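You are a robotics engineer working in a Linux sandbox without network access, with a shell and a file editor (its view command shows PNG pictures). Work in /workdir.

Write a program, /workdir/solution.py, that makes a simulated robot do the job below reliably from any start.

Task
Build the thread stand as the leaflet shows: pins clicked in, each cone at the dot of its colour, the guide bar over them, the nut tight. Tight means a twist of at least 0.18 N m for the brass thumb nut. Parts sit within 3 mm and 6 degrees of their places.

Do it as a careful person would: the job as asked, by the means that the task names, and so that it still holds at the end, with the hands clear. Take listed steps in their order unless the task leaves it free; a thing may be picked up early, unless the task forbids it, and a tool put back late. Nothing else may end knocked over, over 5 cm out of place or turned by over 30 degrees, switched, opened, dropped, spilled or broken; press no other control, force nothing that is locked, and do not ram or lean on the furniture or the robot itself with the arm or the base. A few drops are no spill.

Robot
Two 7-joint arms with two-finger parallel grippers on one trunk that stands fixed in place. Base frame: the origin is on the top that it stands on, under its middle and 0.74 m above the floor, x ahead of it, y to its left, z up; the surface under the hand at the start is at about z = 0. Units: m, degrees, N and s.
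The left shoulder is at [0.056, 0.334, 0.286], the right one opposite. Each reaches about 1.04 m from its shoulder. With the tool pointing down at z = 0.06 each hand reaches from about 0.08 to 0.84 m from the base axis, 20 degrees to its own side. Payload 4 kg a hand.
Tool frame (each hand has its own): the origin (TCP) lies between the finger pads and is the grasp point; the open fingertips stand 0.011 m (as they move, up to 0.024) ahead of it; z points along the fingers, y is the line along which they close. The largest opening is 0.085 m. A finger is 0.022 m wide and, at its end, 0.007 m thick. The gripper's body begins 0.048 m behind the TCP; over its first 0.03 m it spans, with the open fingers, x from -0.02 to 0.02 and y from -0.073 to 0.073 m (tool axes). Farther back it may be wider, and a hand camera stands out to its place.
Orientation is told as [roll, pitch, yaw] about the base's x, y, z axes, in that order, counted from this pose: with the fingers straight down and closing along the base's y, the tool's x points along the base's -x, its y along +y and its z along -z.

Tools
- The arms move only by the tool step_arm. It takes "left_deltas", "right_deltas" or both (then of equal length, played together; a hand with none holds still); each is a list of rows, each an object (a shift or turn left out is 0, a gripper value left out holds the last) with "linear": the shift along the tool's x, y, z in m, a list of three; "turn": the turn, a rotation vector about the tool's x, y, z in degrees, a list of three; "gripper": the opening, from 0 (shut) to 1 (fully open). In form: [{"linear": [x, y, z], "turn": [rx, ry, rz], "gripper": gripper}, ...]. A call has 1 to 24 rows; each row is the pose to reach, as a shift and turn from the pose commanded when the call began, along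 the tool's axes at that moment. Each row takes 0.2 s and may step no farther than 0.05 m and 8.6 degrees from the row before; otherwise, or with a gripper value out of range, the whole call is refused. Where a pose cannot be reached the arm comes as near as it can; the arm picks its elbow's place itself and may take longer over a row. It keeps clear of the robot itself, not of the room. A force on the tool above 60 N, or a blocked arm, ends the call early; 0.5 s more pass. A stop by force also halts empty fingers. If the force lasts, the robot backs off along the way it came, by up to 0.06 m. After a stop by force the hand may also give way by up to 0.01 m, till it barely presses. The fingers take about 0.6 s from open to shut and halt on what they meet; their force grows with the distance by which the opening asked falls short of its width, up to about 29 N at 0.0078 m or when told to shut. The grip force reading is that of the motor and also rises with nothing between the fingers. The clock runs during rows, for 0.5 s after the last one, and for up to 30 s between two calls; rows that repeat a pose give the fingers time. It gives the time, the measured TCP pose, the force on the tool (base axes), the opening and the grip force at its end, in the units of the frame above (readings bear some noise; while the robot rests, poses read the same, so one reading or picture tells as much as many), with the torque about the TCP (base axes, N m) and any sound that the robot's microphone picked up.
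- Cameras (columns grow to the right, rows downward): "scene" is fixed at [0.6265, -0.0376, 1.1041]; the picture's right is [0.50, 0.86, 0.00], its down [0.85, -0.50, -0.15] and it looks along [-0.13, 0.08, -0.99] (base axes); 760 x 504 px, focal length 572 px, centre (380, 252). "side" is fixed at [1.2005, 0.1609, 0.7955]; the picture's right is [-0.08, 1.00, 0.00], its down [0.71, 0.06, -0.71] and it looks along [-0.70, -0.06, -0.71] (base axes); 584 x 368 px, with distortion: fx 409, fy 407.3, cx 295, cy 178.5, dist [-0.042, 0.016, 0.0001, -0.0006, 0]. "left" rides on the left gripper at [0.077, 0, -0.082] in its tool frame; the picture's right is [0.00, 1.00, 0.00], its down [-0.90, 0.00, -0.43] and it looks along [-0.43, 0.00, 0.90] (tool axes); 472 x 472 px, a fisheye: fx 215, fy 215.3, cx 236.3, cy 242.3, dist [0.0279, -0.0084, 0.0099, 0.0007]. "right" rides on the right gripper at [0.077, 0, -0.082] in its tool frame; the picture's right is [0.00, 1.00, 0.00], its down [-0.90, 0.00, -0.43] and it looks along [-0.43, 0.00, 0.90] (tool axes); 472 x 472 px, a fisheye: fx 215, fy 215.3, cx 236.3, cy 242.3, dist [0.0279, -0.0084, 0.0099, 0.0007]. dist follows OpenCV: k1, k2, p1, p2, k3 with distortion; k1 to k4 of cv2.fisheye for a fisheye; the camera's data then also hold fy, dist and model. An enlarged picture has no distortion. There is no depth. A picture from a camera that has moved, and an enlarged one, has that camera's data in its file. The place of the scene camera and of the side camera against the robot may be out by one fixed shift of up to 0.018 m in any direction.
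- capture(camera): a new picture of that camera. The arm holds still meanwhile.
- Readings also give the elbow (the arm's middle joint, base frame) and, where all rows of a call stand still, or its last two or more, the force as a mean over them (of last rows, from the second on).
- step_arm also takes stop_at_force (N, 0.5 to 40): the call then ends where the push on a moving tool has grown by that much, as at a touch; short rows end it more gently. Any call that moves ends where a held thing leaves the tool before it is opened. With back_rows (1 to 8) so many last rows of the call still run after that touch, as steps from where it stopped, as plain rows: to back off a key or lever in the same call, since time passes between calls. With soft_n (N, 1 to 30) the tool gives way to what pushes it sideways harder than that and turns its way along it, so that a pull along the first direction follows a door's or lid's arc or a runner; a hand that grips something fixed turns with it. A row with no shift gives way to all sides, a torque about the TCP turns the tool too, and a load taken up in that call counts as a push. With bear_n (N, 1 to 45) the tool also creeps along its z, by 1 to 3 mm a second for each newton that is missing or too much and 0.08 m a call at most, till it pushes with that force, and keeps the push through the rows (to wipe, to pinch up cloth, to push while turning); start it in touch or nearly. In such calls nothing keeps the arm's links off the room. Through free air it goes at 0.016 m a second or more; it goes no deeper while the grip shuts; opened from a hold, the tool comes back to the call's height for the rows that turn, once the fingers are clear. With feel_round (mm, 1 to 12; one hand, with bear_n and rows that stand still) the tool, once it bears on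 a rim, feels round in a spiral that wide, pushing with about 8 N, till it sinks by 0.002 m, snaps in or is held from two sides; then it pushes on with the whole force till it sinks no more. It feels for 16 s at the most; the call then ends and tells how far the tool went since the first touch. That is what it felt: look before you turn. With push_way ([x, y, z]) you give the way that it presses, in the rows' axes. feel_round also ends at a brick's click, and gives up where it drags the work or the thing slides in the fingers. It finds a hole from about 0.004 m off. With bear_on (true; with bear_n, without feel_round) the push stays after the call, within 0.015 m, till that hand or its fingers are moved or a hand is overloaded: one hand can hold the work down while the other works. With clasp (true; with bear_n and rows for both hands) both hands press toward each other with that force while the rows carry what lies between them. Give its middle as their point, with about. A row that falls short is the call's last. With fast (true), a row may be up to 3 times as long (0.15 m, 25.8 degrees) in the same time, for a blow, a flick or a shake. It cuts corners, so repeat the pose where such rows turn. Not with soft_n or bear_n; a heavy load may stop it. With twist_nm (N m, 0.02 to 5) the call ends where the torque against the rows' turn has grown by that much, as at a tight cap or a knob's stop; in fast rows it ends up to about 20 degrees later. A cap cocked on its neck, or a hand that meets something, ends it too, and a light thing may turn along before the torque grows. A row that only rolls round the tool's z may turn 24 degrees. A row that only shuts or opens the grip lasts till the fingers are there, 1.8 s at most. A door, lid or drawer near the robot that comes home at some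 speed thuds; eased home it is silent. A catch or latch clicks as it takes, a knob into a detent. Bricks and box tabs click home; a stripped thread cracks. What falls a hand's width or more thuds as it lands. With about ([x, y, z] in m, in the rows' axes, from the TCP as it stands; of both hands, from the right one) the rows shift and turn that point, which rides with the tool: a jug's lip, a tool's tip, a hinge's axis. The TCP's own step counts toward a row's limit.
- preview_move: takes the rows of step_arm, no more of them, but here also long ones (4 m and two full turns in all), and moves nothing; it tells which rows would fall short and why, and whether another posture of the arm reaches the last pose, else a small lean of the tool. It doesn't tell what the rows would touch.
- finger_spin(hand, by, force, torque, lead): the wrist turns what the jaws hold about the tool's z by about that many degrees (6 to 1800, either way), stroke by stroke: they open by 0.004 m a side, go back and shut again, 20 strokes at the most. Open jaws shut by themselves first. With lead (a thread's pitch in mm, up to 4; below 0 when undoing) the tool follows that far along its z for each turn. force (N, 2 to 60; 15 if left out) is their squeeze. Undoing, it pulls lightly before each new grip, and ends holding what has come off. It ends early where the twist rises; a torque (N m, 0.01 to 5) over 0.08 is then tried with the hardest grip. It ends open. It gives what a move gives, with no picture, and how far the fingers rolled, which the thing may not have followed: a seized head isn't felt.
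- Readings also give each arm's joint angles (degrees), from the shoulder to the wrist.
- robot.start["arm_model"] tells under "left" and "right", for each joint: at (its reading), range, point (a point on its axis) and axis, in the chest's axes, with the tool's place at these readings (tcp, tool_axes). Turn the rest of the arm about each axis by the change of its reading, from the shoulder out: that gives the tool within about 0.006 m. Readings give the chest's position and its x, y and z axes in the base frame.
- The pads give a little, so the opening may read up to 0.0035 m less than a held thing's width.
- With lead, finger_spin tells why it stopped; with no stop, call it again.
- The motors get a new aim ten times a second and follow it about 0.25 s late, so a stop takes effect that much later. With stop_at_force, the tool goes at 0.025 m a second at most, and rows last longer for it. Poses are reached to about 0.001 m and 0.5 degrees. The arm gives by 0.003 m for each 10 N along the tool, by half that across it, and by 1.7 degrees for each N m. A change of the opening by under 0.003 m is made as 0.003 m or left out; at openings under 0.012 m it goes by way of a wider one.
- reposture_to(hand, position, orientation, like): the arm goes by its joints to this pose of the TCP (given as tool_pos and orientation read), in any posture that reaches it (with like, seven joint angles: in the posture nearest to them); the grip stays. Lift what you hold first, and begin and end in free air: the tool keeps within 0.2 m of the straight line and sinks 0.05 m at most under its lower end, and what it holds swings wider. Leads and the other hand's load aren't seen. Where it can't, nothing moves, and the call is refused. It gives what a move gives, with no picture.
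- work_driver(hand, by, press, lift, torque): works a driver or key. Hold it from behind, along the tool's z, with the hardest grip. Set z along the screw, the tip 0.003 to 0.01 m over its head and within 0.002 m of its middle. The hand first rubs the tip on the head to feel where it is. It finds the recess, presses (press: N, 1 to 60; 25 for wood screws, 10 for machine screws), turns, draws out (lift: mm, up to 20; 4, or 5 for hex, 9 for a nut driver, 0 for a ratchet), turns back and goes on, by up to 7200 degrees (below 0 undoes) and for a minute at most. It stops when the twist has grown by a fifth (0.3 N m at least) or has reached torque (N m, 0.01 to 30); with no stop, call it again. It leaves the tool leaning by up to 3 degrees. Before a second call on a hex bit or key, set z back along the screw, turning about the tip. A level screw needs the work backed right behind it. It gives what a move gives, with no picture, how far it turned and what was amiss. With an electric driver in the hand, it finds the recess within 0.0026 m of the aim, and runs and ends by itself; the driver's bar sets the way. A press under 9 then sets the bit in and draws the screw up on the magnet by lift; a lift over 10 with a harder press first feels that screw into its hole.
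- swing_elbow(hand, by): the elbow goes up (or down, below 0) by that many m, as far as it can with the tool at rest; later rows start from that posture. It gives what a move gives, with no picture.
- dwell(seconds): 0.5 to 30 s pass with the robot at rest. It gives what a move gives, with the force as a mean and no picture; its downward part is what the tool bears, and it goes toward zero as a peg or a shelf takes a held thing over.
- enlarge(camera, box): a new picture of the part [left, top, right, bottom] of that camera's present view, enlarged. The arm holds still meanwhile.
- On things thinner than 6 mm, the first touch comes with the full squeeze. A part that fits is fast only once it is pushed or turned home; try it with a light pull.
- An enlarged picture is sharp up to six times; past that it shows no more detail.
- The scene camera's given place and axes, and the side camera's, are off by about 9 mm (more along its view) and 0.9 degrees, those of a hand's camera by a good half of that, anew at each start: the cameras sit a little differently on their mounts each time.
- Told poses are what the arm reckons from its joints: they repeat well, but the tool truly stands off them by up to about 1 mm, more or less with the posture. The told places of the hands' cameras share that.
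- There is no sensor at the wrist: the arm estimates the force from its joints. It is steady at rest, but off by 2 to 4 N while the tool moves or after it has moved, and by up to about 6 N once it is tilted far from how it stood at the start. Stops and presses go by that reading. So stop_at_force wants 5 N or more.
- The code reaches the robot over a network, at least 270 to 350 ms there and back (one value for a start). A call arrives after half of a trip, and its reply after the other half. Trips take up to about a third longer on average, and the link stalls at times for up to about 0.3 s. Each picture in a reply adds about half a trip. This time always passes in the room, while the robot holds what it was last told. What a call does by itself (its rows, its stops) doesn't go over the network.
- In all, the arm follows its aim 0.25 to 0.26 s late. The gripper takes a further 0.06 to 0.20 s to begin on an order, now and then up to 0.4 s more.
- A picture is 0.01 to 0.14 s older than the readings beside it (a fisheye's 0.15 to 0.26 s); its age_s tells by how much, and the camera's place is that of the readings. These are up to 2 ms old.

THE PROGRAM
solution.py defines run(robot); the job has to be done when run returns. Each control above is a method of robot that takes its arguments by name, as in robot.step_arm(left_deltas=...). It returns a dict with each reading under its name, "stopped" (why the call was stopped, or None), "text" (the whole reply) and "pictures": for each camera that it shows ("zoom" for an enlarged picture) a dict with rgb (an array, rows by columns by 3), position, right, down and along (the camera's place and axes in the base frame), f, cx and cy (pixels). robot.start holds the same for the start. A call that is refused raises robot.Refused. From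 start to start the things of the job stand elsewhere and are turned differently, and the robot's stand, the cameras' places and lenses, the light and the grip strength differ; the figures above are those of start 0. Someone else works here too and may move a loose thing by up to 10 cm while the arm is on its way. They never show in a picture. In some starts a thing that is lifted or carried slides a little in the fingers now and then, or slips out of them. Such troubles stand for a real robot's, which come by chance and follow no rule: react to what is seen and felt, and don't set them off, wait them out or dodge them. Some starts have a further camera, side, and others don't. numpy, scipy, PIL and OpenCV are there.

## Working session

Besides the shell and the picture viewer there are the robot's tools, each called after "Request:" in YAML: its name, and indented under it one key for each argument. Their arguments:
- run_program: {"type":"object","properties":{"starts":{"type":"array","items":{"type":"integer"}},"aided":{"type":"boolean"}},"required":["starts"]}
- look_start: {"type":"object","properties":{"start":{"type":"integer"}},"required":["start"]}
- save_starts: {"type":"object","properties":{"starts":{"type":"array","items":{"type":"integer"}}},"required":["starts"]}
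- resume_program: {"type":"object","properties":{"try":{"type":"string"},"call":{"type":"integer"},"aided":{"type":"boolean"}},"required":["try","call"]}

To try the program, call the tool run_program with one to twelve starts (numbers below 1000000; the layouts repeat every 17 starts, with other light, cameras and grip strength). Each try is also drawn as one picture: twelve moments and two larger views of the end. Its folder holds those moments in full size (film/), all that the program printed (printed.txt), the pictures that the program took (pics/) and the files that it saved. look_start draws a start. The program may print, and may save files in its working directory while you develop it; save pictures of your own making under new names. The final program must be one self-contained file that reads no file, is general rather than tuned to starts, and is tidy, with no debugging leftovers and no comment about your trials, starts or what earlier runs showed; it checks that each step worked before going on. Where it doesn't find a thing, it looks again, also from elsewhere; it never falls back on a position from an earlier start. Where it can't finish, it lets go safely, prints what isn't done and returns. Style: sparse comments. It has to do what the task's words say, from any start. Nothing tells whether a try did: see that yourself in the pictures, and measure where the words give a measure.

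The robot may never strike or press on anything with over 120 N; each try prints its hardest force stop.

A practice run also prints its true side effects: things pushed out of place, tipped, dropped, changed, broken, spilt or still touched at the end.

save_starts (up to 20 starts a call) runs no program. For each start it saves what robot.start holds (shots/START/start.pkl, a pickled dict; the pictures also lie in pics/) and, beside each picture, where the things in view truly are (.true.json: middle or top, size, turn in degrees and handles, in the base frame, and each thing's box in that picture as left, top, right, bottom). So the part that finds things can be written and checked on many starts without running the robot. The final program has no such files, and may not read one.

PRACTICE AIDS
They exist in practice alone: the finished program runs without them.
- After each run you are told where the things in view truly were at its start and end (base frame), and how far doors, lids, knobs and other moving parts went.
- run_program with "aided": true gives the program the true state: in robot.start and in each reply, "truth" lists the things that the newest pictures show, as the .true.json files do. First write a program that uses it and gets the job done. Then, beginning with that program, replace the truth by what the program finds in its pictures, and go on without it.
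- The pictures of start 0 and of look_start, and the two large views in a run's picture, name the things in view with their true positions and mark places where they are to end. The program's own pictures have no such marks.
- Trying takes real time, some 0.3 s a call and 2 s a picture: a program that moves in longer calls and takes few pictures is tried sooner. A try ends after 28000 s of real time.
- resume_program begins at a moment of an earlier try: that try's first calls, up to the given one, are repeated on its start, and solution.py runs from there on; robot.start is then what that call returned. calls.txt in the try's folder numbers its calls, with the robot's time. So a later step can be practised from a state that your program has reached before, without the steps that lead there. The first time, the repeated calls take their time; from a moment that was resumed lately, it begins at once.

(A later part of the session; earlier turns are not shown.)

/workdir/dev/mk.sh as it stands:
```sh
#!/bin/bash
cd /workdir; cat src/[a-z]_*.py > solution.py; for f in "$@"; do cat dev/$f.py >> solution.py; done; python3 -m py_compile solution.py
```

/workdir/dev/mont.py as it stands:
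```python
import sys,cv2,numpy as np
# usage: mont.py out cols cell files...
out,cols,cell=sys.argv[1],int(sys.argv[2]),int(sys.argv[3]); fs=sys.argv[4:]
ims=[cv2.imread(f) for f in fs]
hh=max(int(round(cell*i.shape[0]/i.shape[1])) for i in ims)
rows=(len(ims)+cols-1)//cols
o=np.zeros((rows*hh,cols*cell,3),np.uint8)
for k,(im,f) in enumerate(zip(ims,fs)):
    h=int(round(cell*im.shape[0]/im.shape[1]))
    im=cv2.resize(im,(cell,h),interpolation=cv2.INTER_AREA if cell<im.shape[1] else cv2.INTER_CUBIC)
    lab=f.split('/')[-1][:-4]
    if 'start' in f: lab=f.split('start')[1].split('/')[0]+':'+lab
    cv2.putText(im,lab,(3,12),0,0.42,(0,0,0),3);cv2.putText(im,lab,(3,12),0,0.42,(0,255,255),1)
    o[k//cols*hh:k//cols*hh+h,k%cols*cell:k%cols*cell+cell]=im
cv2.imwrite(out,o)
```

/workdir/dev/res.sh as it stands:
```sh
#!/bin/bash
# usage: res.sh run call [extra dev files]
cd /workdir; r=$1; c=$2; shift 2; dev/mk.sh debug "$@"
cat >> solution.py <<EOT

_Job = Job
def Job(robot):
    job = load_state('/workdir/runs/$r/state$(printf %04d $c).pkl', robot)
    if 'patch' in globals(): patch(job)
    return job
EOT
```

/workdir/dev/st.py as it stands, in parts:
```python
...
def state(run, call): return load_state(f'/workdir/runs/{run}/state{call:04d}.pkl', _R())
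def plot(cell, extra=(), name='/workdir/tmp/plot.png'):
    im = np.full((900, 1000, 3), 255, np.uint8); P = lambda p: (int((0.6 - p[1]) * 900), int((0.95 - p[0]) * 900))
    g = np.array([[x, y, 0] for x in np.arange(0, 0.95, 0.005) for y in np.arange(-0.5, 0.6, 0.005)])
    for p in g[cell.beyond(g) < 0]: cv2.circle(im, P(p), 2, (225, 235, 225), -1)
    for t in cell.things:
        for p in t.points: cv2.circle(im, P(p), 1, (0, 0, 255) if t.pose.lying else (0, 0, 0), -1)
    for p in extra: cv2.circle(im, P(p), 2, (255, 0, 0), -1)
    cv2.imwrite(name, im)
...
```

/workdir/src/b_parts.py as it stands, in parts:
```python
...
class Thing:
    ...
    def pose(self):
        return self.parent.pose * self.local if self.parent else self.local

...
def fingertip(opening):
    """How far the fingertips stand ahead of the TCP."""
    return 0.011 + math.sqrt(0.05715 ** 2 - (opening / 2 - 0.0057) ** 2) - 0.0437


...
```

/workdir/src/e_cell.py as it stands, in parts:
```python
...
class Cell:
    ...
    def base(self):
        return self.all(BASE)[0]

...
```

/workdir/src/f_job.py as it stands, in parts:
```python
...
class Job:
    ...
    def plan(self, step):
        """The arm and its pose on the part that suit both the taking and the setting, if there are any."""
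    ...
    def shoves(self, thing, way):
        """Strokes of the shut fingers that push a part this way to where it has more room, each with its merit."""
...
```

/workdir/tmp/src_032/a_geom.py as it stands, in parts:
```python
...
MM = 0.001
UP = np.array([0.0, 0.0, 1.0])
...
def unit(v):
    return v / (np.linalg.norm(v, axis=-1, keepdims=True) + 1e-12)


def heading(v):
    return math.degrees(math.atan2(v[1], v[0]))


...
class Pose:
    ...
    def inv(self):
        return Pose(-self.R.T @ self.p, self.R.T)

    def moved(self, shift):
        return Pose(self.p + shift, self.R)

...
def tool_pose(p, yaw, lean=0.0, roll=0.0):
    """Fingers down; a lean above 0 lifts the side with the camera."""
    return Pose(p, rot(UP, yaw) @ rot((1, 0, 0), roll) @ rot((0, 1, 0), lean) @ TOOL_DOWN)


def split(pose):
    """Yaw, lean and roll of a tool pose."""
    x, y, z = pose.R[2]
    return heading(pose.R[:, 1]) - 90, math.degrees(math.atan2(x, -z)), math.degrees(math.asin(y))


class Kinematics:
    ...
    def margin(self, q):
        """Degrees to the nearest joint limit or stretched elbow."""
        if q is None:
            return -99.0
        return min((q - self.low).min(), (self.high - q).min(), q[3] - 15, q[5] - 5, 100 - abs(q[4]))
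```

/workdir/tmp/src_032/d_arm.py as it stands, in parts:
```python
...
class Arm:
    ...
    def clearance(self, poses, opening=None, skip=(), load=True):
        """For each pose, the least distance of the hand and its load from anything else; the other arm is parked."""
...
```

```bash
cd /workdir && sed -n 360,700p src/f_job.py; cat dev/debug.py dev/x7.py
```

```text
            view = arm.look(step.mouth([[0, 0, 0], [0, 0, -0.02]]), 0.015)
            fit = view.best_of(part, leanings(MAST, host.pose, 1.3), [0.1 * MM, 0.1 * MM, 0, 0.5, 0.5, 0], cell.others(host), 3)
            if fit.good(0.55, 0.15):
                host.put(fit.pose, base)

    def bring(self, step):
        """Carries the part to beside its seat and measures both."""
        for _ in range(5):
            expected = step.mouth.p
            self.arm.travel(self.vantage(step))
            slid = self.gauge()
            if not self.survey_base():
                self.cell.seek(self.cell.base)
            elif np.linalg.norm(step.mouth.p - expected) < 0.01 and slid < 0.015:
                return self.survey_host(step)
        raise Trouble("the base could not be made out")

    def line_up(self, step):
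        """Takes the part to just over its seat; gives the tool's pose with the part at the mouth."""
        arm, thing = self.arm, step.thing
        goal = upright(step.mouth.p, step.squared(thing.pose)) * thing.local.inv()
        if arm.pose.gap(goal)[0] > 0.02:
            arm.reach(goal.raised(max(0.018, arm.pose.p[2] - goal.p[2] - 0.01)))
        if not arm.creep(goal.raised(8 * MM), 5 * MM):
            raise Trouble(f"the {thing} met something over its seat")
        return goal

    def enter(self, step):
        """Lowers the part until it is in its seat, trying round about where it meets the rim."""
        arm, thing = self.arm, step.thing

        def depth():
            return step.mouth.p[2] - thing.pose.p[2]

        goal = self.line_up(step)
        for count, peck in enumerate(PECKS):
            if count == 2:
                arm.reach(arm.commanded.raised(0.01))
                self.gauge()
                goal = self.line_up(step)
            pose = goal.moved(rot(UP, split(goal)[0]) @ [*peck, 0])
            if arm.creep(pose.raised(3 * MM), 3 * MM, 9):
                arm.creep(pose.raised(-4.5 * MM), 1.3 * MM, 9)
            if depth() > 2.3 * MM:
                break
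            arm.slide(arm.commanded.raised(4 * MM))
        else:
            arm.creep(goal.raised(MM), 2 * MM, 9)
            arm.bear(8, 3, feel_round=4)
            if depth() < 2.3 * MM:
                raise Trouble(f"the {thing} did not go in")
        if thing.part is NUT:
            return
        short = 5.5 * MM if thing.part is PIN else 2 * MM
        for attempt in range(3):
            arm.creep(arm.commanded.moved(step.seat.p - step.mouth.p + UP * (depth() - 1.5 * MM)), 4 * MM)
            if depth() < step.way.entry - short and (attempt or thing.part is BAR) and not self.clicked:
                arm.bear(10, 3, feel_round=3)
            if depth() > step.way.entry - short or self.clicked:
                return
        raise Trouble(f"the {thing} jammed")

    def seat_part(self, step):
        """Takes the part to its seat, starts it there and lets go."""
        for regrasps in (2, 1, 0):
            if not self.arm.held:
                self.fetch(step)
            if not regrasps or self.seatings(self.arm, step, step.thing.local.inv())[1].max() > 0:
                break
            self.put_down(step)
        arm, thing = self.arm, step.thing
        self.cell.heard = ""
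        self.bring(step)
        self.enter(step)
        if not self.clicked:
            fit = self.fit_base()
            if fit.seen > 0.2 and fit.support < 0.3:
                raise Trouble("the base has moved")
        for sway in (0, MM):
            if thing.part is PIN and not self.clicked:
                arm.bear(18, sway=sway)
        place = step.seat.p
        if thing.part is NUT:
            arm.act("finger_spin", by=900, lead=1.0, torque=0.25)
            place[2] = thing.pose.p[2]
        thing.put(upright(place, step.squared(thing.pose)), self.cell.base)
        arm.held = None
        arm.grip(step.way.opening)
        self.withdraw()

    def withdraw(self):
        arm = self.arm
        rises = [rise for rise in (HOVER, 0.06, 0.045) if arm.margin(arm.pose.raised(rise)) > 2]
        arm.reach(arm.pose.raised((rises or [0.03])[0]))

    def click(self, step):
        """Presses a pin on its top with the shut fingers until it clicks."""
        arm, top = self.arm, step.thing.pose([0, 0, PIN.top])
        poses = [tool_pose(top, spin, lean) * Pose([0, 0, -fingertip(0)]) for lean in (0, -12, 12, -25, 25) for spin in range(0, 360, 20)]
        merits = self.merit(arm, poses, 0, 0.03, [step.thing]) - [2 * abs(split(p)[1]) + p.gap(arm.pose)[1] / 20 for p in poses]
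        pose = poses[merits.argmax()]
        arm.travel(pose.raised(0.025), 0)
        arm.creep(pose.raised(-MM), 2 * MM, 8)
        for force, sway in ((28, 0), (28, 2 * MM), (38, 2 * MM), (45, 3 * MM)):
            if not self.clicked:
                arm.bear(force, sway=sway)
        arm.reach(pose.raised(0.03))
        arm.grip(step.way.opening)
        arm.reach(pose.raised(0.05))
        self.inspect(step)
        if not self.clicked:
            raise Trouble("the pin does not click in")

    def over_nut(self, step, height):
        """The tool's pose for the nut at a height over its seat, with room for the wrist to turn."""
        bearing = self.arm.bearing(step.seat.p)
        yaw = bearing + np.clip((split(self.arm.pose)[0] - bearing) % 360, 60, 320)
        return tool_pose(step.seat.p + step.way.grip + UP * height, yaw)

    def twist(self, step):
        """Turns the snug nut a little farther; gives the twist that it held."""
        arm = self.arm
        arm.grip(step.way.opening)
        arm.reach(self.over_nut(step, 0))
        arm.grip(0)
        if abs(arm.opening - step.way.width) > 0.005:
            raise Trouble("the nut is not on the stud")
        arm.play([arm.commanded * upright([0, 0, 0], turn) for turn in (1, 2, 3, 4, 5, 6, 6)])
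        loaded = arm.reading("ft_torque")[2]
        arm.grip(step.way.opening)
        return loaded - arm.reading("ft_torque")[2]

    def tighten(self, step):
        """Runs the nut down and turns it until the wrist holds the twist."""
        arm, twist = self.arm, 0.0
        pose = self.over_nut(step, max(step.thing.pose.p[2] - step.seat.p[2], 1.5 * MM))
        arm.travel(pose.raised(0.04), step.way.opening)
        if not arm.creep(pose, 5 * MM):
            raise Trouble("the hand met something on its way down to the nut")
        for _ in range(6):
            if not arm.act("finger_spin", by=900, lead=1.0, torque=0.25)["stopped"]:
                height = max(arm.pose.p[2] - step.way.grip[2] - step.seat.p[2], 1.5 * MM)
                arm.reach(tool_pose(step.seat.raised(height)(step.way.grip), split(arm.pose)[0]))
                continue
            for _ in range(12):
                twist = self.twist(step)
                if not 0.07 < twist < TIGHT:
                    break
            if twist >= TIGHT:
                step.thing.put(step.seat, self.cell.base)
                self.withdraw()
                self.inspect(step)
                if step.thing.pose.p[2] - step.seat.p[2] > 2.5 * MM:
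                    raise Trouble("the nut is stuck above the bar")
                return
        raise Trouble("the nut does not get tight")

    def nudge(self, way, place, direction, beyond):
        """Pushes the nut with one pad until it stands so far beyond a place, and eases off."""
        arm = self.arm
        poses = [tool_pose(place + way.grip, heading(direction) + turn) for turn in (90, 270)]
        pose = max(poses, key=lambda pose: min(arm.margin(pose), 25) - pose.gap(arm.pose)[1] / 30)
        arm.travel(pose.raised(0.04), way.opening)
        arm.reach(pose, 0.01)
        room = (arm.opening - way.width) / 2
        arm.slide(pose.moved(direction * (room + beyond)), MM)
        arm.slide(pose.moved(direction * (room - 2 * MM)), 0.3 * MM)
        arm.reach(pose)

    def straighten(self, bar, nut):
        """The bar's weight tips the mast in its socket; rocking it back moves its foot so that it stands upright."""
        for _ in range(6):
            self.survey_base()
            self.inspect(bar)
            true = self.cell.base.pose * Pose(SOCKET + UP * (SHOULDER - WAYS[MAST].entry))
            aside, back, _ = true.inv()(bar.thing.pose(BAR.middle / 2)) - BAR.middle / 2
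            if math.hypot(aside, back) < 1.8 * MM:
                return
            with suppress(Trouble):
                if abs(aside) > 1.4 * MM:
                    place = bar.thing.pose([0, 0, BAR.top])[:2] - true.R[:2, 0] * aside
                    self.nudge(nut.way, np.r_[place, nut.seat.p[2]], -np.sign(aside) * true.R[:, 0], 0)
                else:
                    self.nudge(nut.way, true([0, 0, BAR.top]), true.R[:, 1], 3.7 * MM)
            self.withdraw()
        raise Trouble("the mast still leans")

    def seen_in_seat(self, step):
        thing = step.thing
        view = self.arm.look(thing.points, 0.02)
        if thing.part is BAR:
            poses = scatter(thing.pose, [3 * MM, 3 * MM, 0, 3, 0, 6], [MM, MM, MM, 1.5, 1, 0.75])
            slack = [MM, MM, MM, 2, 2, 1]
        elif thing.part is NUT:
            poses, slack = scatter(thing.pose, [3 * MM, 3 * MM, 6 * MM, 0, 0, 0], [MM] * 6), [MM, MM, MM, 1, 1, 0]
        elif thing.part is MAST:
            poses, slack = leanings(MAST, step.seat, 1.5), [0.2 * MM, 0.2 * MM, 0, 0.5, 0.5, 0.5]
        else:
            poses, slack = scatter(thing.pose, [0, 0, 6 * MM, 0, 0, 0], [MM] * 6), [0.3 * MM, 0.3 * MM, 2 * MM, 0.5, 0.5, 0.5]
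        fit = view.best_of(thing.part, poses, slack, self.cell.others(thing), 3)
        if not fit.good(0.55, 0.2) or abs(fit.pose.p[2] - step.seat.p[2]) > (12 if thing.part is NUT else 6) * MM:
            return False
        if thing.part in (MAST, BAR, NUT):
            thing.put(fit.pose, self.cell.base)
        return True

    def inspect(self, step):
        """Checks by pictures, from several sides if need be, that the part is in its seat."""
        arm, cell, thing = self.arm, self.cell, step.thing
        for attempt in range(3):
            if attempt and cell.overlook(thing.pose([0, 0, thing.part.top]), 0.24, [arm]) and not self.survey_base():
                cell.seek(cell.base)
            elif self.seen_in_seat(step):
                return
        thing.put(thing.pose, lost=True)
        raise Trouble(f"the {thing} is not in its seat")

    def fit_part(self, step):
        if step.thing.lost:
            self.cell.seek(step.thing, step.nests)
        if not step.seated:
            self.seat_part(step)
        self.inspect(step)
        if step.thing.part is PIN and not self.clicked:
            self.click(step)
        if step.thing.part is NUT:
            self.tighten(step)

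    def recover(self, step):
        """Gets the hand clear; a part that will not go in is put down to be taken afresh."""
        arm = self.arm
        self.shunned.append((arm, arm.pose))
        if not arm.held:
            arm.grip(max(arm.opening, step.way.opening))
        if arm.pose.p[2] < 0.4:
            self.withdraw()
        if arm.held:
            step.fumbles += 1
            if step.fumbles % 2 == 0:
                self.put_down(step)

    def mount(self, step):
        self.shunned, self.cell.mirages, self.cell.heard = [], [], ""
        if step.colour:
            self.choose_cone(step)
        for attempt in range(8):
            try:
                if attempt:
                    self.recover(step)
                return self.fit_part(step)
            except Trouble as trouble:
                print(f"Trouble with the {step}: {trouble}.")
        raise Trouble(f"the {step} could not be fitted")

    def find_kit(self):
        """The cameras agree only after calibration, which needs the places of the base and the tall mast."""
        cell = self.cell
        for views in (cell.scene_views(), cell.hand_views(), cell.hand_views(SWEEP[::-1])):
            cell.things = []
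            cell.survey(views)
            if cell.all(BASE) and cell.all(BLOCK):
                break
        else:
            raise Trouble("the base or the pin block can't be found")
        for arm in cell.arms * 2:
            with suppress(Trouble):
                self.ready(arm)
                break
        if cell.lacking:
            cell.survey(itertools.chain(cell.hand_views(), cell.scene_views(), cell.hand_views(SWEEP[::-1])))
        missing = [part.name for part in cell.lacking if len(cell.all(part)) < len(HOLES)]
        if missing:
            raise Trouble("not found: " + ", ".join(missing))
        cell.rest = cell.all(BAR)[0].middle

    def prepare(self):
        """Finds the kit, reads the dots and lists the steps in the leaflet's order."""
        cell = self.cell
        cell.lift_hands()
        self.find_kit()
        readings = [dots for dots in cell.dot_votes if len(set(dots) - {"black"}) == len(DOTS)]
        if not readings:
            raise Trouble("the dots on the base can't be read")
        base, pins, mast = cell.base, cell.all(PIN), cell.all(MAST)[0]
        dots = max(readings, key=readings.count)
        steps = [Step(pin, base, hole - UP * WAYS[PIN].entry, base) for pin, hole in zip(pins, HOLES)]
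        steps += [Step(holder, pin, UP * WAYS[PIN].entry, base) for holder, pin in zip(cell.all(HOLDER), pins)]
        steps += [Step(cone, base, hole + UP * 5.5 * MM, base, dot) for cone, dot, hole in zip(cell.all(CONE), dots, HOLES)]
        steps += [Step(mast, base, SOCKET - UP * WAYS[MAST].entry, base), Step(cell.all(BAR)[0], mast, UP * SHOULDER, base),
                  Step(cell.all(NUT)[0], mast, UP * (SHOULDER + BAR.top), base)]
        self.steps = steps

    def build(self):
        if not self.steps:
            self.prepare()
        while self.steps:
            self.mount(self.steps[0])
            self.done.append(self.steps.pop(0))
        self.straighten(*self.done[-2:])

    def leave(self):
        """Puts down what is held and takes the hands clear."""
        arm = self.arm
        with suppress(Trouble):
            if arm.held:
                self.put_down(self.steps[0])
        with suppress(Trouble):
            if arm.held:
                self.set_free(arm.pose.raised(-arm.held.points[:, 2].min()))
            arm.grip(max(arm.opening, 0.05))
        for arm in self.cell.arms:
            with suppress(Trouble):
                arm.park()


def run(robot):
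    job = Job(robot)
    try:
        job.build()
    except Trouble as trouble:
        print(f"Not finished: {trouble}.")
        print("Not done:", ", ".join(map(str, job.steps)) or ("setting the mast upright" if job.done else "all steps"))
    job.leave()


# ---- development only ----
import json, time, traceback, sys, functools
np.set_printoptions(precision=2, suppress=True, linewidth=200)
LOG = open('log.txt', 'w', buffering=1)
CALLS = [0]; CELL = [None]; DEPTH = [0]
def note(*what):
    print(CALLS[0], f"{CELL[0].reply['time_s']:.0f}s" if CELL[0] else '', *[round(float(w), 3) if isinstance(w, float) else w for w in what], file=LOG)
_call = Cell.call
TRUTH = {}
def call(self, name, **k):
    CALLS[0] += 1; CELL[0] = self
    r = _call(self, name, **k)
    if 'left_tool_pos' in r:
        h = k.get('hand') or ('left' if 'left_deltas' in k else 'right')
        ex = [l.replace('the force on the tool changed by as much as was asked', 'FORCE')[:130].split('; the commanded')[0] for l in r['text'].split('\n') if not l.startswith(('time_s', 'left_', 'right_', 'chest', 'truth')) and 'joints allow' not in l]
        print('  c', CALLS[0], name[:9], h[0], len(k.get(h + '_deltas', [])), {a: b for a, b in k.items() if 'deltas' not in a and a not in ('hand', 'like', 'position', 'orientation', 'push_way')} or '',
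              r[h + '_tool_pos'], r[h + '_orientation'], 'F', r[h + '_contact_force'], 'Tz', r[h + '_ft_torque'][2], 'o', r[h + '_opening'], round(r[h + '_finger_force']),
              'q', *[round(q) for q in r[h + '_joint angles']], ex or '', file=LOG)
    return r
Cell.call = call
def show(view, things, name, others=()):
    im = np.ascontiguousarray(view.picture['rgb'][..., ::-1]).copy()
    for part, pose in things:
        e = part.edges_from(pose.inv()(view.camera.p)); P = pose(e[:, :3]); fr = view.free(P, Thing(part, pose), others)
        for u in view.project(P[fr]): cv2.circle(im, (int((u[0] - .5) * 16), int((u[1] - .5) * 16)), 9, (0, 255, 0), -1, cv2.LINE_AA, 4)
    cv2.imwrite(f'v{CALLS[0]:03d}_{name}.jpg', im)
def _vision(name):
    f = getattr(View, name)
    def g(self, part, first, *a, **k):
        DEPTH[0] += 1
        try: r = f(self, part, first, *a, **k)
        finally: DEPTH[0] -= 1
        if not DEPTH[0]:
            who = sys._getframe(1).f_code.co_name
            if who in ('<genexpr>', 'support'): who = 'gen'
            fits = r if isinstance(r, list) else [r]
            was = first[0] if isinstance(first, list) else first
            for x in fits[:1 if who != 'spot' else 4]:
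                d = (x.pose.p - was.p) / MM if isinstance(was, Pose) else x.pose.p / MM if who == 'spot' else (x.pose.p - np.array(was)) / MM
                note('   ', who, name, part.name, d, turn_of(x.pose.R @ was.R.T) if isinstance(was, Pose) else round(x.pose.yaw, 1), 'sup', round(x.support, 2), 'seen', round(x.seen, 2))
            if not fits: note('   ', who, name, part.name, 'nothing')
            if who != 'gen': show(self, [(part, x.pose) for x in fits[:1]], who + '_' + name[:3] + '_' + part.name[:4])
        return r
    setattr(View, name, g)
for _n in ('fit', 'best_of'): _vision(_n)
_match = Cell.match
def match(self, view, part, guess, *a, **k):
    DEPTH[0] += 1
    try: r = _match(self, view, part, guess, *a, **k)
    finally: DEPTH[0] -= 1
    who = sys._getframe(1).f_code.co_name
    for x in r[:1 if who != 'spot' else 4]:
        note('   ', who, part.name, x.pose.p / MM if who == 'spot' else (x.pose.p - guess.p) / MM, 'tilt', round(x.pose.tilt), 'dz', round((x.seen_at.p[2] - x.pose.p[2]) / MM, 1), 'sup', round(float(x.support), 2), 'seen', round(float(x.seen), 2), x.colour or '')
    if not r: note('   ', who, part.name, 'lying' if guess.lying else '', 'nothing')
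    if who != 'spot' or (view.tool and r): show(view, [(part, x.pose) for x in r[:1 if who != 'spot' else 4]], who + '_' + part.name[:4] + 'L' * guess.lying)
    return r
Cell.match = match
def _step(cls, name):
    f = getattr(cls, name)
    def g(self, *a, **k):
        what = [str(x) if isinstance(x, Step) else str(x) if isinstance(x, Thing) else x.hand if isinstance(x, Arm) else '' for x in a]
        if name in ('mount', 'seek', 'shove', 'click', 'recover', 'calibrate', 'put_down', 'leave'): note('==' if name == 'mount' else '->', name, *what)
        try: r = f(self, *a, **k)
        except Trouble as t:
            if not getattr(t, 'told', 0): note('!! TROUBLE in', name, t); t.told = 1
            raise
        if name == 'plan' and not r[0]: note('  no plan')
        elif name == 'plan': note('  plan', r[0].hand, np.round(split(a[0].thing.pose * r[1])), 'hold', np.round(split(r[1])), r[1].p / MM, a[0].thing.pose.p / MM)
        if name == 'gauge' and r > 0.003: note('  SLID', r / MM)
        if name == 'twist': note('  twist', r)
        if name == 'seen_in_seat' and a[0].thing.part is BAR:
            true = self.cell.base.pose * Pose(SOCKET + UP * (SHOULDER - WAYS[MAST].entry))
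            note('  errors', (true.inv()(a[0].thing.pose(BAR.middle / 2)) - BAR.middle / 2) / MM, wrap(a[0].thing.pose.yaw - true.yaw))
        if name == 'seen_in_seat' and a[0].thing.part is NUT: note('  nut height', (a[0].thing.pose.p[2] - a[0].seat.p[2]) / MM)
        if name == 'seen_in_seat' and not r: note('  UNSEEN')
        if name == 'enter': note('  entered', (a[0].thing.pose.p - a[0].seat.p) / MM, round(a[0].thing.pose.tilt, 1), 'F', self.arm.reading('contact_force'))
        if name == 'calibrate': note('  calibrated', a[0].correction[:3] / MM, np.degrees(a[0].correction[3:]), self.base.pose.p / MM, self.base.pose.yaw, set(self.dot_votes))
        if name in ('survey', 'seek'):
            for t in (self.things if name == 'survey' else a[:1]): note('  at', t, t.pose.p / MM, round(t.pose.yaw), 'tilt', round(t.pose.tilt))
        return r
    setattr(cls, name, g)
for _n in ('mount', 'shove', 'plan', 'fetch', 'bring', 'enter', 'click', 'tighten', 'inspect', 'withdraw', 'recover', 'build', 'put_down', 'leave', 'gauge', 'twist', 'seen_in_seat', 'seat_part'):
    if hasattr(Job, _n): _step(Job, _n)
for _n in ('survey', 'seek', 'calibrate'): _step(Cell, _n)

import pickle, types, io, os
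_m = types.ModuleType(__name__); _m.__dict__.update(globals()); 
PARTS = {k: v for k, v in globals().items() if isinstance(v, Part)}
CLASSES = {k: v for k, v in globals().items() if isinstance(v, type) and v.__module__ == __name__}
class _P(pickle.Pickler):
    def persistent_id(self, o):
        if isinstance(o, Part): return ('part', next(k for k, v in PARTS.items() if v is o))
        if isinstance(o, type) and o.__module__ == __name__: return ('class', o.__name__)
        if o is CELL[0].robot: return ('robot', 0)
        if isinstance(o, Way) and o in WAYS.values(): return ('way', next(k for k, v in PARTS.items() if WAYS.get(v) is o))
def save_state(job):
    with open(f'state{CALLS[0]:04d}.pkl', 'wb') as f: _P(f).dump(job)
def load_state(path, robot):
    class U(pickle.Unpickler):
        def persistent_load(self, p): return robot if p[0] == 'robot' else PARTS[p[1]] if p[0] == 'part' else WAYS[PARTS[p[1]]] if p[0] == 'way' else CLASSES[p[1]]
    job = U(open(path, 'rb')).load(); CELL[0] = job.cell; CALLS[0] = int(path[-8:-4]); return job
def _saving(name):
    f = getattr(Job, name)
    def g(self, *a, **k):
        try: save_state(self)
        except Exception as e: note('state not saved', repr(e))
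        return f(self, *a, **k)
    setattr(Job, name, g)
_saving('mount'); _saving('recover')
_play = Arm.play
PATHS = open('paths.jsonl', 'w', buffering=1)
def play(self, poses, opening=None, **k):
    print(json.dumps([CALLS[0] + 1, self.hand, max(self.opening, opening or 0), self.reading('elbow').tolist(), [[*p.p.round(4), *turn_of(p.R).round(2)] for p in poses]]), file=PATHS)
    return _play(self, poses, opening, **k)
Arm.play = play
import random
DROPS = {PIN: 1, HOLDER: 1, CONE: 1, MAST: 1, BAR: 1, NUT: 1}
ARMED = [False]
_bring = Job.bring
def bring(self, step):
    random.seed(CALLS[0] + int(self.cell.base.pose.p[0] * 1e5))
    ARMED[0] = DROPS[step.thing.part] > 0 and not getattr(step, 'dropped', 0)
    if ARMED[0]: DROPS[step.thing.part] -= 1; step.dropped = 1
    try: return _bring(self, step)
    finally: ARMED[0] = False
Job.bring = bring
_play7 = Arm.play
def play(self, poses, opening=None, **k):
    if ARMED[0] and self.held and len(poses) > 6:
        ARMED[0] = False
        n = random.randint(4, max(4, min(14, len(poses) - 3)))
        _play7(self, poses[:n - 3])
        thing, self.held = self.held, None
        _play7(self, poses[n - 3:n], self.width + 0.012)
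        thing.put(thing.pose, lost=True); note('FORCED DROP', thing, thing.middle / MM)
        raise Trouble(f"the {thing} slipped out of the fingers")
    return _play7(self, poses, opening, **k)
Arm.play = play
```

```bash
cd /workdir && ls runs/032_start44/*.pkl && dev/res.sh 032_start44 77 && tail -8 solution.py
```

```text
runs/032_start44/state0033.pkl
runs/032_start44/state0067.pkl
runs/032_start44/state0077.pkl
runs/032_start44/state0081.pkl
runs/032_start44/state0083.pkl
runs/032_start44/state0084.pkl
runs/032_start44/state0085.pkl
runs/032_start44/state0086.pkl
runs/032_start44/state0087.pkl
    return _play(self, poses, opening, **k)
Arm.play = play

_Job = Job
def Job(robot):
    job = load_state('/workdir/runs/032_start44/state0077.pkl', robot)
    if 'patch' in globals(): patch(job)
    return job
```

Request:
resume_program:
  try: "032_start44"
  call: 77

```text
start 44: the program ran to its end; ended at 258 s after 26 calls; force stops 0; side effects: none; picture: runs/033_start44/film.png
truly, at the start (base frame, m): thread stand base middle [0.374, 0.206, 0.024], turned 108.0 degrees; cone holder middle [0.687, 0.266, 0.025], turned -63.0 degrees; red thread cone middle [0.688, 0.479, 0.053], turned -152.0 degrees; cone holder middle [0.518, 0.05, 0.025], turned -36.0 degrees; yellow thread cone middle [0.529, 0.409, 0.053], turned -102.0 degrees; cone holder middle [0.789, 0.45, 0.025], turned -36.0 degrees; blue thread cone middle [0.602, 0.221, 0.053], turned 62.0 degrees; square mast middle [0.345, -0.056, 0.127], turned 63.0 degrees; thread guide bar middle [0.129, 0.11, 0.019], turned 58.0 degrees; spool pin middle [0.277, -0.187, 0.051], turned 63.0 degrees; spool pin middle [0.299, -0.145, 0.051], turned 63.0 degrees; spool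 pin middle [0.321, -0.103, 0.051], turned 63.0 degrees; brass thumb nut middle [0.444, 0.014, 0.008], turned 25.0 degrees; black thread cone middle [0.612, 0.35, 0.053], turned 45.0 degrees; thread stand leaflet middle [0.339, 0.557, 0.133], turned 42.0 degrees; pin block middle [0.312, -0.12, 0.013], turned 63.0 degrees
truly, at the end (base frame, m): thread stand base middle [0.374, 0.206, 0.024], turned 108.0 degrees; cone holder middle [0.687, 0.266, 0.025], turned -63.0 degrees; red thread cone middle [0.688, 0.479, 0.053], turned -152.0 degrees; cone holder middle [0.518, 0.05, 0.025], turned -36.0 degrees; yellow thread cone middle [0.529, 0.409, 0.053], turned -102.0 degrees; cone holder middle [0.789, 0.45, 0.025], turned -36.0 degrees; blue thread cone middle [0.602, 0.221, 0.053], turned 62.0 degrees; square mast middle [0.345, -0.056, 0.127], turned 63.0 degrees; thread guide bar middle [0.129, 0.11, 0.019], turned 58.0 degrees; spool pin middle [0.417, 0.138, 0.051], turned -132.0 degrees; spool pin middle [0.454, 0.103, 0.005], turned 108.0 degrees; spool pin middle [0.321, -0.103, 0.051], turned 63.0 degrees; brass thumb nut middle [0.444, 0.013, 0.008], turned 24.0 degrees; thread stand leaflet middle [0.339, 0.557, 0.133], turned 42.0 degrees
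Trouble with the pin: the pin is out of reach.
Trouble with the pin: the pin is out of reach.
Trouble with the pin: the pin is out of reach.
Trouble with the pin: the pin is out of reach.
Trouble with the pin: the pin is out of reach.
Trouble with the pin: the pin is out of reach.
Trouble with the pin: the pin is out of reach.
Trouble with the pin: the pin is out of reach.
Not finished: the pin could not be fitted.
Not done: pin, pin, cone holder, cone holder, cone holder, red cone, yellow cone, blue cone, mast, guide bar, nut
```

```bash
cd /workdir && cut -c1-220 runs/033_start44/log.txt | head -80; cat tmp/s1.py; cat dev/st.py
```

```text
77 182s == mount pin
77 182s -> seek pin 
  c 78 step_arm l 14  [0.3506, 0.0551, 0.3848] [-0.2, 21.8, 85.0] F [0.8, -1.6, -0.5] Tz -0.1 o 0.0853 0 q 32 4 5 93 -21 76 71 
79 186s     finds best_of pin [-0.07 -0.02 -0.01] [ 0.99  1.25 -0.  ] sup 0.1 seen 1.0
79 186s     finds best_of pin [0. 0. 0.] [0. 0. 0.] sup 0.0 seen 0.0
79 186s     spot pin  nothing
79 186s     spot pin [377.66  75.45   5.  ] tilt 90 dz 0.0 sup 0.93 seen 1.0 
79 186s   at pin [377.66  75.45   5.  ] 18 tilt 90
79 186s   no plan
79 186s -> shove pin
  c 80 step_arm l 10  [0.3607, 0.0601, 0.1058] [0.2, 0.2, 107.9] F [0.6, -1.4, -0.2] Tz 0.06 o 0.0 32 q 47 28 8 112 -6 40 36 
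  c 81 step_arm l 20 {'stop_at_force': 7} [0.3608, 0.0608, 0.0262] [0.2, 0.2, 107.9] F [0.2, -1.4, -0.2] Tz 0.17 o 0.0 32 q 45 38 5 115 -8 27 38 
  c 82 step_arm l 24 {'stop_at_force': 7} [0.3781, 0.0658, 0.0259] [0.2, 0.2, 107.9] F [-0.2, -1.4, 0.0] Tz -0.01 o 0.0 32 q 43 39 5 113 -7 28 40 ['stopped in row 8 (left hand): FORCE']
  c 83 step_arm l 1  [0.3769, 0.066, 0.0259] [0.0, -0.2, 107.9] F [-0.1, -1.4, 0.3] Tz -0.13 o 0.0 32 q 44 39 6 113 -7 28 39 
  c 84 step_arm l 4  [0.3765, 0.0661, 0.1067] [-0.1, -0.1, 107.9] F [0.5, -2.1, -1.1] Tz -0.13 o 0.0 32 q 44 29 7 110 -5 41 37 
84 203s -> seek pin
  c 85 step_arm l 10  [0.4339, 0.1071, 0.3849] [0.0, 22.0, 98.3] F [1.0, -1.7, -1.0] Tz -0.18 o 0.085 0 q 20 8 4 87 -21 76 69 
86 206s     spot pin  nothing
86 206s     spot pin [387.61  79.76   5.  ] tilt 90 dz 0.0 sup 0.91 seen 1.0 
86 206s   at pin [387.61  79.76   5.  ] 18 tilt 90
86 206s   no plan
86 206s -> shove pin
  c 87 step_arm l 10  [0.3709, 0.0657, 0.1064] [0.1, 0.0, 108.0] F [0.8, -0.9, -0.6] Tz 0.06 o 0.0 32 q 44 29 5 111 -4 41 36 
  c 88 step_arm l 21 {'stop_at_force': 7} [0.3718, 0.0652, 0.0255] [0.2, 0.1, 108.0] F [0.8, -1.6, 0.6] Tz 0.06 o 0.0 32 q 42 39 4 114 -5 28 37 
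  c 89 step_arm l 24 {'stop_at_force': 7} [0.41, 0.0771, 0.0276] [0.0, 0.1, 108.0] F [0.4, -3.2, 3.0] Tz -0.14 o 0.0 32 q 39 40 5 109 -6 31 42 ['stopped in row 15 (left hand): FORCE']
  c 90 step_arm l 1  [0.4041, 0.0759, 0.026] [0.1, 0.0, 107.9] F [1.2, -1.5, 0.6] Tz 0.03 o 0.0 32 q 40 40 5 110 -6 30 42 
  c 91 step_arm l 4  [0.4044, 0.0756, 0.1065] [0.1, 0.1, 107.9] F [0.2, -0.6, -1.1] Tz -0.15 o 0.0 31 q 40 31 6 107 -4 43 40 
91 226s -> seek pin
  c 92 step_arm l 10  [0.46, 0.1171, 0.3846] [-0.2, 21.9, 100.9] F [-0.2, -0.7, -0.7] Tz 0.05 o 0.085 0 q 16 10 2 85 -21 76 68 
93 228s     spot pin  nothing
93 228s     spot pin [498.2  117.14   5.  ] tilt 90 dz 0.0 sup 0.89 seen 1.0 
93 228s   at pin [498.2  117.14   5.  ] -163 tilt 90
93 228s   no plan
93 228s -> shove pin
93 228s !! TROUBLE in shove the pin is out of reach
93 228s -> recover pin
  c 94 step_arm l 2  [0.4598, 0.1168, 0.3846] [-0.2, 21.9, 100.9] F [-0.5, -0.7, -0.8] Tz 0.04 o 0.085 0 q 16 10 2 85 -21 76 68 
  c 95 step_arm l 4  [0.4589, 0.1165, 0.4649] [-0.2, 21.9, 100.9] F [-0.7, -1.5, -1.0] Tz -0.12 o 0.085 0 q 19 11 6 70 -21 90 64 
95 235s   no plan
95 235s -> shove pin
95 235s !! TROUBLE in shove the pin is out of reach
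95 235s -> recover pin
  c 96 step_arm l 2  [0.4589, 0.1166, 0.4647] [-0.2, 21.9, 100.9] F [-0.8, -1.5, -0.8] Tz -0.12 o 0.085 0 q 19 11 6 70 -21 90 64 
96 238s   no plan
96 238s -> shove pin
96 238s !! TROUBLE in shove the pin is out of reach
96 238s -> recover pin
  c 97 step_arm l 2  [0.4589, 0.1166, 0.4647] [-0.2, 21.9, 100.9] F [-0.8, -1.3, -0.9] Tz -0.13 o 0.085 0 q 19 11 6 70 -21 90 64 
97 240s   no plan
97 240s -> shove pin
97 240s !! TROUBLE in shove the pin is out of reach
97 240s -> recover pin
  c 98 step_arm l 2  [0.4589, 0.1166, 0.4647] [-0.2, 21.9, 100.9] F [-0.8, -1.4, -0.8] Tz -0.12 o 0.085 0 q 19 11 6 70 -21 90 64 
98 243s   no plan
98 243s -> shove pin
98 243s !! TROUBLE in shove the pin is out of reach
98 243s -> recover pin
  c 99 step_arm l 2  [0.4589, 0.1166, 0.4647] [-0.2, 21.9, 100.9] F [-0.8, -1.4, -0.9] Tz -0.12 o 0.085 0 q 19 11 6 70 -21 90 64 
99 245s   no plan
99 245s -> shove pin
99 245s !! TROUBLE in shove the pin is out of reach
99 245s -> recover pin
  c 100 step_arm l 2  [0.4589, 0.1166, 0.4647] [-0.2, 21.9, 100.9] F [-0.8, -1.4, -0.9] Tz -0.11 o 0.085 0 q 19 11 6 70 -21 90 64 
100 248s   no plan
100 248s -> shove pin
100 248s !! TROUBLE in shove the pin is out of reach
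100 248s -> recover pin
  c 101 step_arm l 2  [0.4589, 0.1166, 0.4647] [-0.2, 21.9, 100.9] F [-0.8, -1.4, -0.9] Tz -0.13 o 0.085 0 q 19 11 6 70 -21 90 64 
101 250s   no plan
101 250s -> shove pin
101 250s !! TROUBLE in shove the pin is out of reach
101 250s !! TROUBLE in mount the pin could not be fitted
101 250s -> leave
  c 102 step_arm l 2  [0.4589, 0.1166, 0.4647] [-0.2, 21.9, 100.9] F [-0.8, -1.3, -0.9] Tz -0.13 o 0.085 0 q 19 11 6 70 -21 90 64 
  c 103 reposture l 0  [0.2897, 0.6575, 0.4399] [0.1, 0.0, -124.9] F [1.3, -0.5, -1.1] Tz -0.1 o 0.085 0 q -53 12 3 68 -1 100 1 
exec(open('dev/st.py').read())
job=state('032_start44',81); step=job.steps[0]; th=step.thing
print(job.plan(step)); axis=unit(th.pose.R[:,2]*[1,1,0]); t=time.time()
o=[*job.shoves(th,axis),*job.shoves(th,-axis)]; print(len(o),time.time()-t)
for m,a,s,e in sorted(o,key=lambda o:-o[0])[:5]: print(round(m,1),a.hand,s.p/MM,np.round(split(s)),e.p/MM,a.clearance([s,e],0,[th])/MM)
# offline: exec this, then job = state('026_start6', 42)
import os, sys, pickle
_cwd = os.getcwd(); os.makedirs('/workdir/tmp/wd', exist_ok=True); os.chdir('/workdir/tmp/wd')
import glob
for _f in sorted(glob.glob('/workdir/src/[a-z]_*.py')) + ['/workdir/dev/debug.py']: exec(open(_f).read())
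os.chdir(_cwd)
class _R:
    class Refused(Exception): pass
def state(run, call): return load_state(f'/workdir/runs/{run}/state{call:04d}.pkl', _R())
def plot(cell, extra=(), name='/workdir/tmp/plot.png'):
    im = np.full((900, 1000, 3), 255, np.uint8); P = lambda p: (int((0.6 - p[1]) * 900), int((0.95 - p[0]) * 900))
    g = np.array([[x, y, 0] for x in np.arange(0, 0.95, 0.005) for y in np.arange(-0.5, 0.6, 0.005)])
    for p in g[cell.beyond(g) < 0]: cv2.circle(im, P(p), 2, (225, 235, 225), -1)
    for t in cell.things:
        for p in t.points: cv2.circle(im, P(p), 1, (0, 0, 255) if t.pose.lying else (0, 0, 0), -1)
    for p in extra: cv2.circle(im, P(p), 2, (255, 0, 0), -1)
    cv2.imwrite(name, im)
import re
def load(f):
    d=json.load(open(f[:-4]+'.json')); d['rgb']=cv2.imread(f)[...,::-1].copy(); return d
_d=open('/workdir/dev/data.py').read(); exec(_d[_d.index('def run_views'):])
def states(run): return sorted(int(f[-8:-4]) for f in glob.glob(f'/workdir/runs/{run}/state*.pkl'))
def spied(part_name):
    pass
```

```bash
cd /workdir && ls runs/033_start44 runs/033_start44/pics runs/033_start44/film; cat > tmp/s1.py <<'EOF'
exec(open('dev/st.py').read())
job=state('033_start44',93); step=job.steps[0]; th=step.thing; cell=job.cell
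print(job.plan(step)); axis=unit(th.pose.R[:,2]*[1,1,0]); t=time.time()
for way in (axis,-axis):
    points, lengths = th.points, np.arange(0, 0.125, 0.01)
    room = cell.room(th, points + way * lengths[:, None, None]).min(1); print(way, room/MM)
o=[*job.shoves(th,axis),*job.shoves(th,-axis)]; print(len(o),time.time()-t)
for m,a,s,e in sorted(o,key=lambda o:-o[0])[:5]: print(round(m,1),a.hand,s.p/MM,np.round(split(s)),e.p/MM,a.clearance([s,e],0,[th])/MM)
plot(cell)
EOF
python3 tmp/s1.py
```

```text
runs/033_start44:
calls.txt
film
film.png
log.txt
paths.jsonl
pics
printed.txt
solution.py
state0077.pkl
state0093.pkl
state0095.pkl
state0096.pkl
state0097.pkl
state0098.pkl
state0099.pkl
state0100.pkl
v079_finds_bes_pin.jpg
v079_spot_pinL.jpg
v086_spot_pinL.jpg
v093_spot_pinL.jpg

runs/033_start44/film:
00_0s.png
01_35s.png
02_46s.png
03_64s.png
04_88s.png
05_102s.png
06_121s.png
07_134s.png
08_163s.png
09_193s.png
10_219s.png
11_258s.png

runs/033_start44/pics:
103_zoom.json
103_zoom.png
112_zoom.json
112_zoom.png
120_zoom.json
120_zoom.png
(None, None)
[-0.95 -0.3   0.  ] [-2.18 -2.34 -2.5  -2.66 -2.82 -2.98 -3.14 -3.02 -3.18 -3.05 -3.17 -3.09 -2.96]
[ 0.95  0.3  -0.  ] [ -2.18  -2.02  -1.86  -1.7   -1.54  -1.38  -1.22   2.54  12.54  22.54   5.97 -20.61 -47.18]
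0 0.6877036094665527
```

View /workdir/runs/033_start44/film.png

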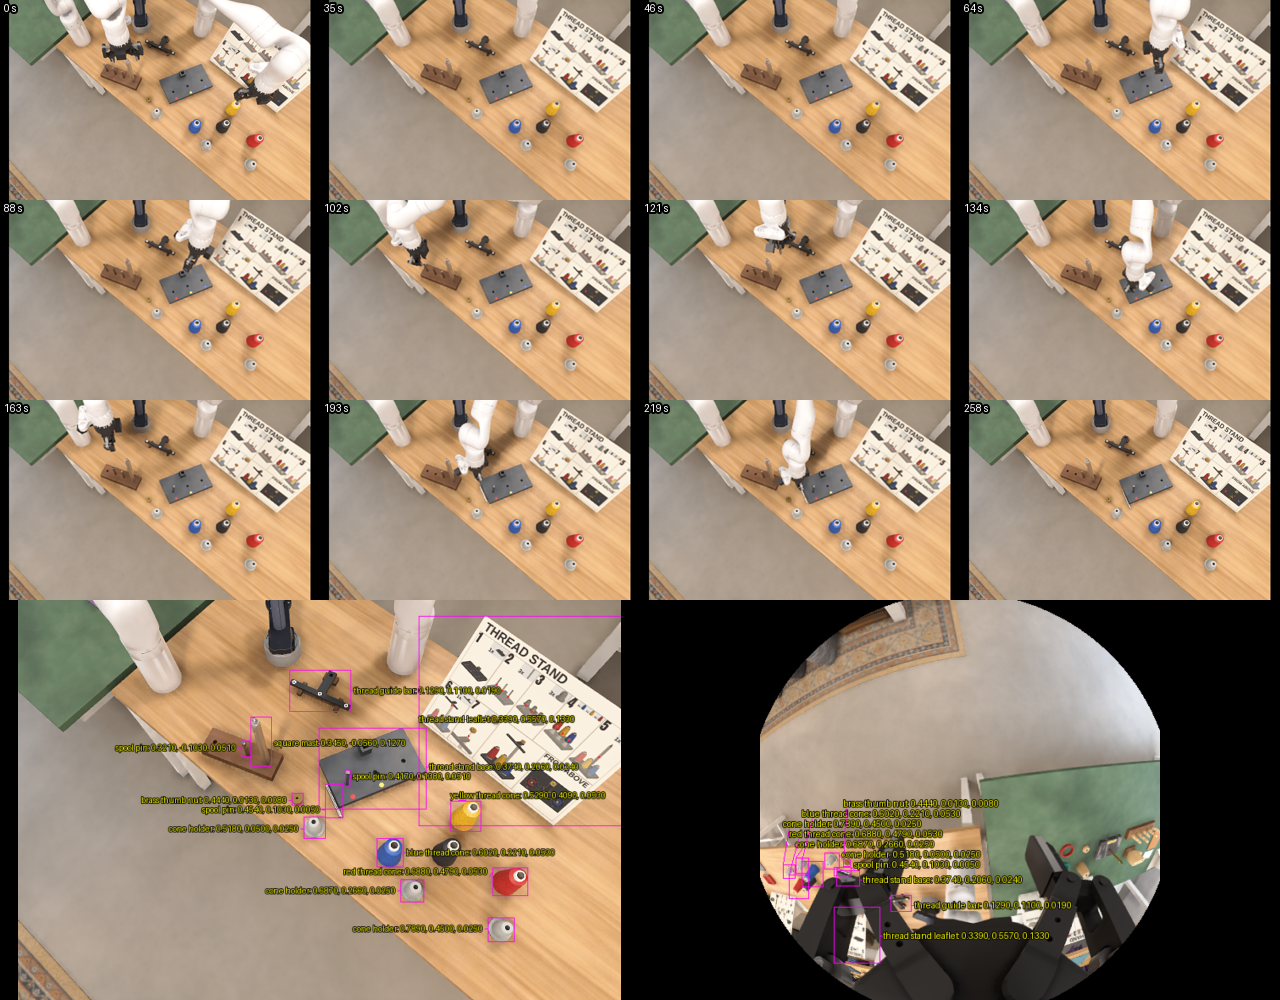

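```bash
cd /workdir && cat > tmp/s1.py <<'EOF'
exec(open('dev/st.py').read())
job=state('033_start44',93); step=job.steps[0]; th=step.thing; cell=job.cell
print(job.plan(step)); way=-unit(th.pose.R[:,2]*[1,1,0]); t=time.time()
points=th.points
tail = th.middle + way * ((points - th.middle) @ way).min()
tail[2] = points[:, 2].min() + 3.5 * MM + fingertip(0)
arm=cell.arms[0]
for spin in (0,90,180,270):
  for aside in (-12,-9,-6):
    start = tool_pose(tail - way * 0.02 + np.cross(UP, way) * aside * MM, heading(way) + spin)
    stroke = [start.moved(way * along) for along in np.linspace(0, 0.1, 7)]
    print(spin,aside, arm.clearance([start],0)/MM, arm.clearance(stroke,0,[th])/MM, [round(arm.margin(p)) for p in stroke[::3]], arm.clearance(stroke,0,[th,cell.base])/MM)
print(cell.base.pose.inv()(points)[:,0].max())
EOF
python3 tmp/s1.py; python3 dev/mont.py tmp/m.png 3 500 runs/033_start44/v079_spot_pinL.jpg runs/033_start44/v086_spot_pinL.jpg runs/033_start44/v093_spot_pinL.jpg
```

```text
(None, None)
0 -12 [-0.11] [-0.11  0.15 -9.8  -7.79  0.96  1.22  3.3 ] [25, 29, 33] [ 3.3   2.6  -9.8  -7.79  3.3   3.3   3.3 ]
0 -9 [-3.11] [-3.11 -2.85 -9.8  -9.37 -2.04 -1.78  2.1 ] [24, 28, 33] [ 3.3   2.04 -9.8  -9.37  3.3   3.3   3.3 ]
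0 -6 [-6.11] [-6.11 -5.85 -9.8  -9.44 -5.04 -4.78  1.1 ] [24, 28, 32] [ 3.3   2.02 -9.8  -9.44  3.3   3.3   3.3 ]
90 -12 [2.84] [2.84 3.11 3.3  3.3  3.3  3.3  3.3 ] [25, 29, 33] [3.3 3.3 3.3 3.3 3.3 3.3 3.3]
90 -9 [-0.16] [-0.16  0.11  0.37  0.64  0.91  1.17  2.24] [24, 28, 33] [3.3 3.3 3.3 3.3 3.3 3.3 3.3]
90 -6 [-3.16] [-3.16 -2.89 -2.63 -2.36 -2.09 -1.83 -0.25] [24, 28, 32] [3.3 3.3 3.3 3.3 3.3 3.3 3.3]
180 -12 [-0.11] [-0.11  0.15 -9.8  -7.79  0.96  1.22  3.3 ] [25, 29, 33] [ 3.3   2.6  -9.8  -7.79  3.3   3.3   3.3 ]
180 -9 [-3.11] [-3.11 -2.85 -9.8  -9.37 -2.04 -1.78  2.1 ] [24, 28, 33] [ 3.3   2.04 -9.8  -9.37  3.3   3.3   3.3 ]
180 -6 [-6.11] [-6.11 -5.85 -9.8  -9.44 -5.04 -4.78  1.1 ] [24, 28, 32] [ 3.3   2.02 -9.8  -9.44  3.3   3.3   3.3 ]
270 -12 [2.84] [2.84 3.11 3.3  3.3  3.3  3.3  3.3 ] [25, 29, 33] [3.3 3.3 3.3 3.3 3.3 3.3 3.3]
270 -9 [-0.16] [-0.16  0.11  0.37  0.64  0.91  1.17  2.24] [24, 28, 33] [3.3 3.3 3.3 3.3 3.3 3.3 3.3]
270 -6 [-3.16] [-3.16 -2.89 -2.63 -2.36 -2.09 -1.83 -0.25] [24, 28, 32] [3.3 3.3 3.3 3.3 3.3 3.3 3.3]
-0.11582038894207924
```

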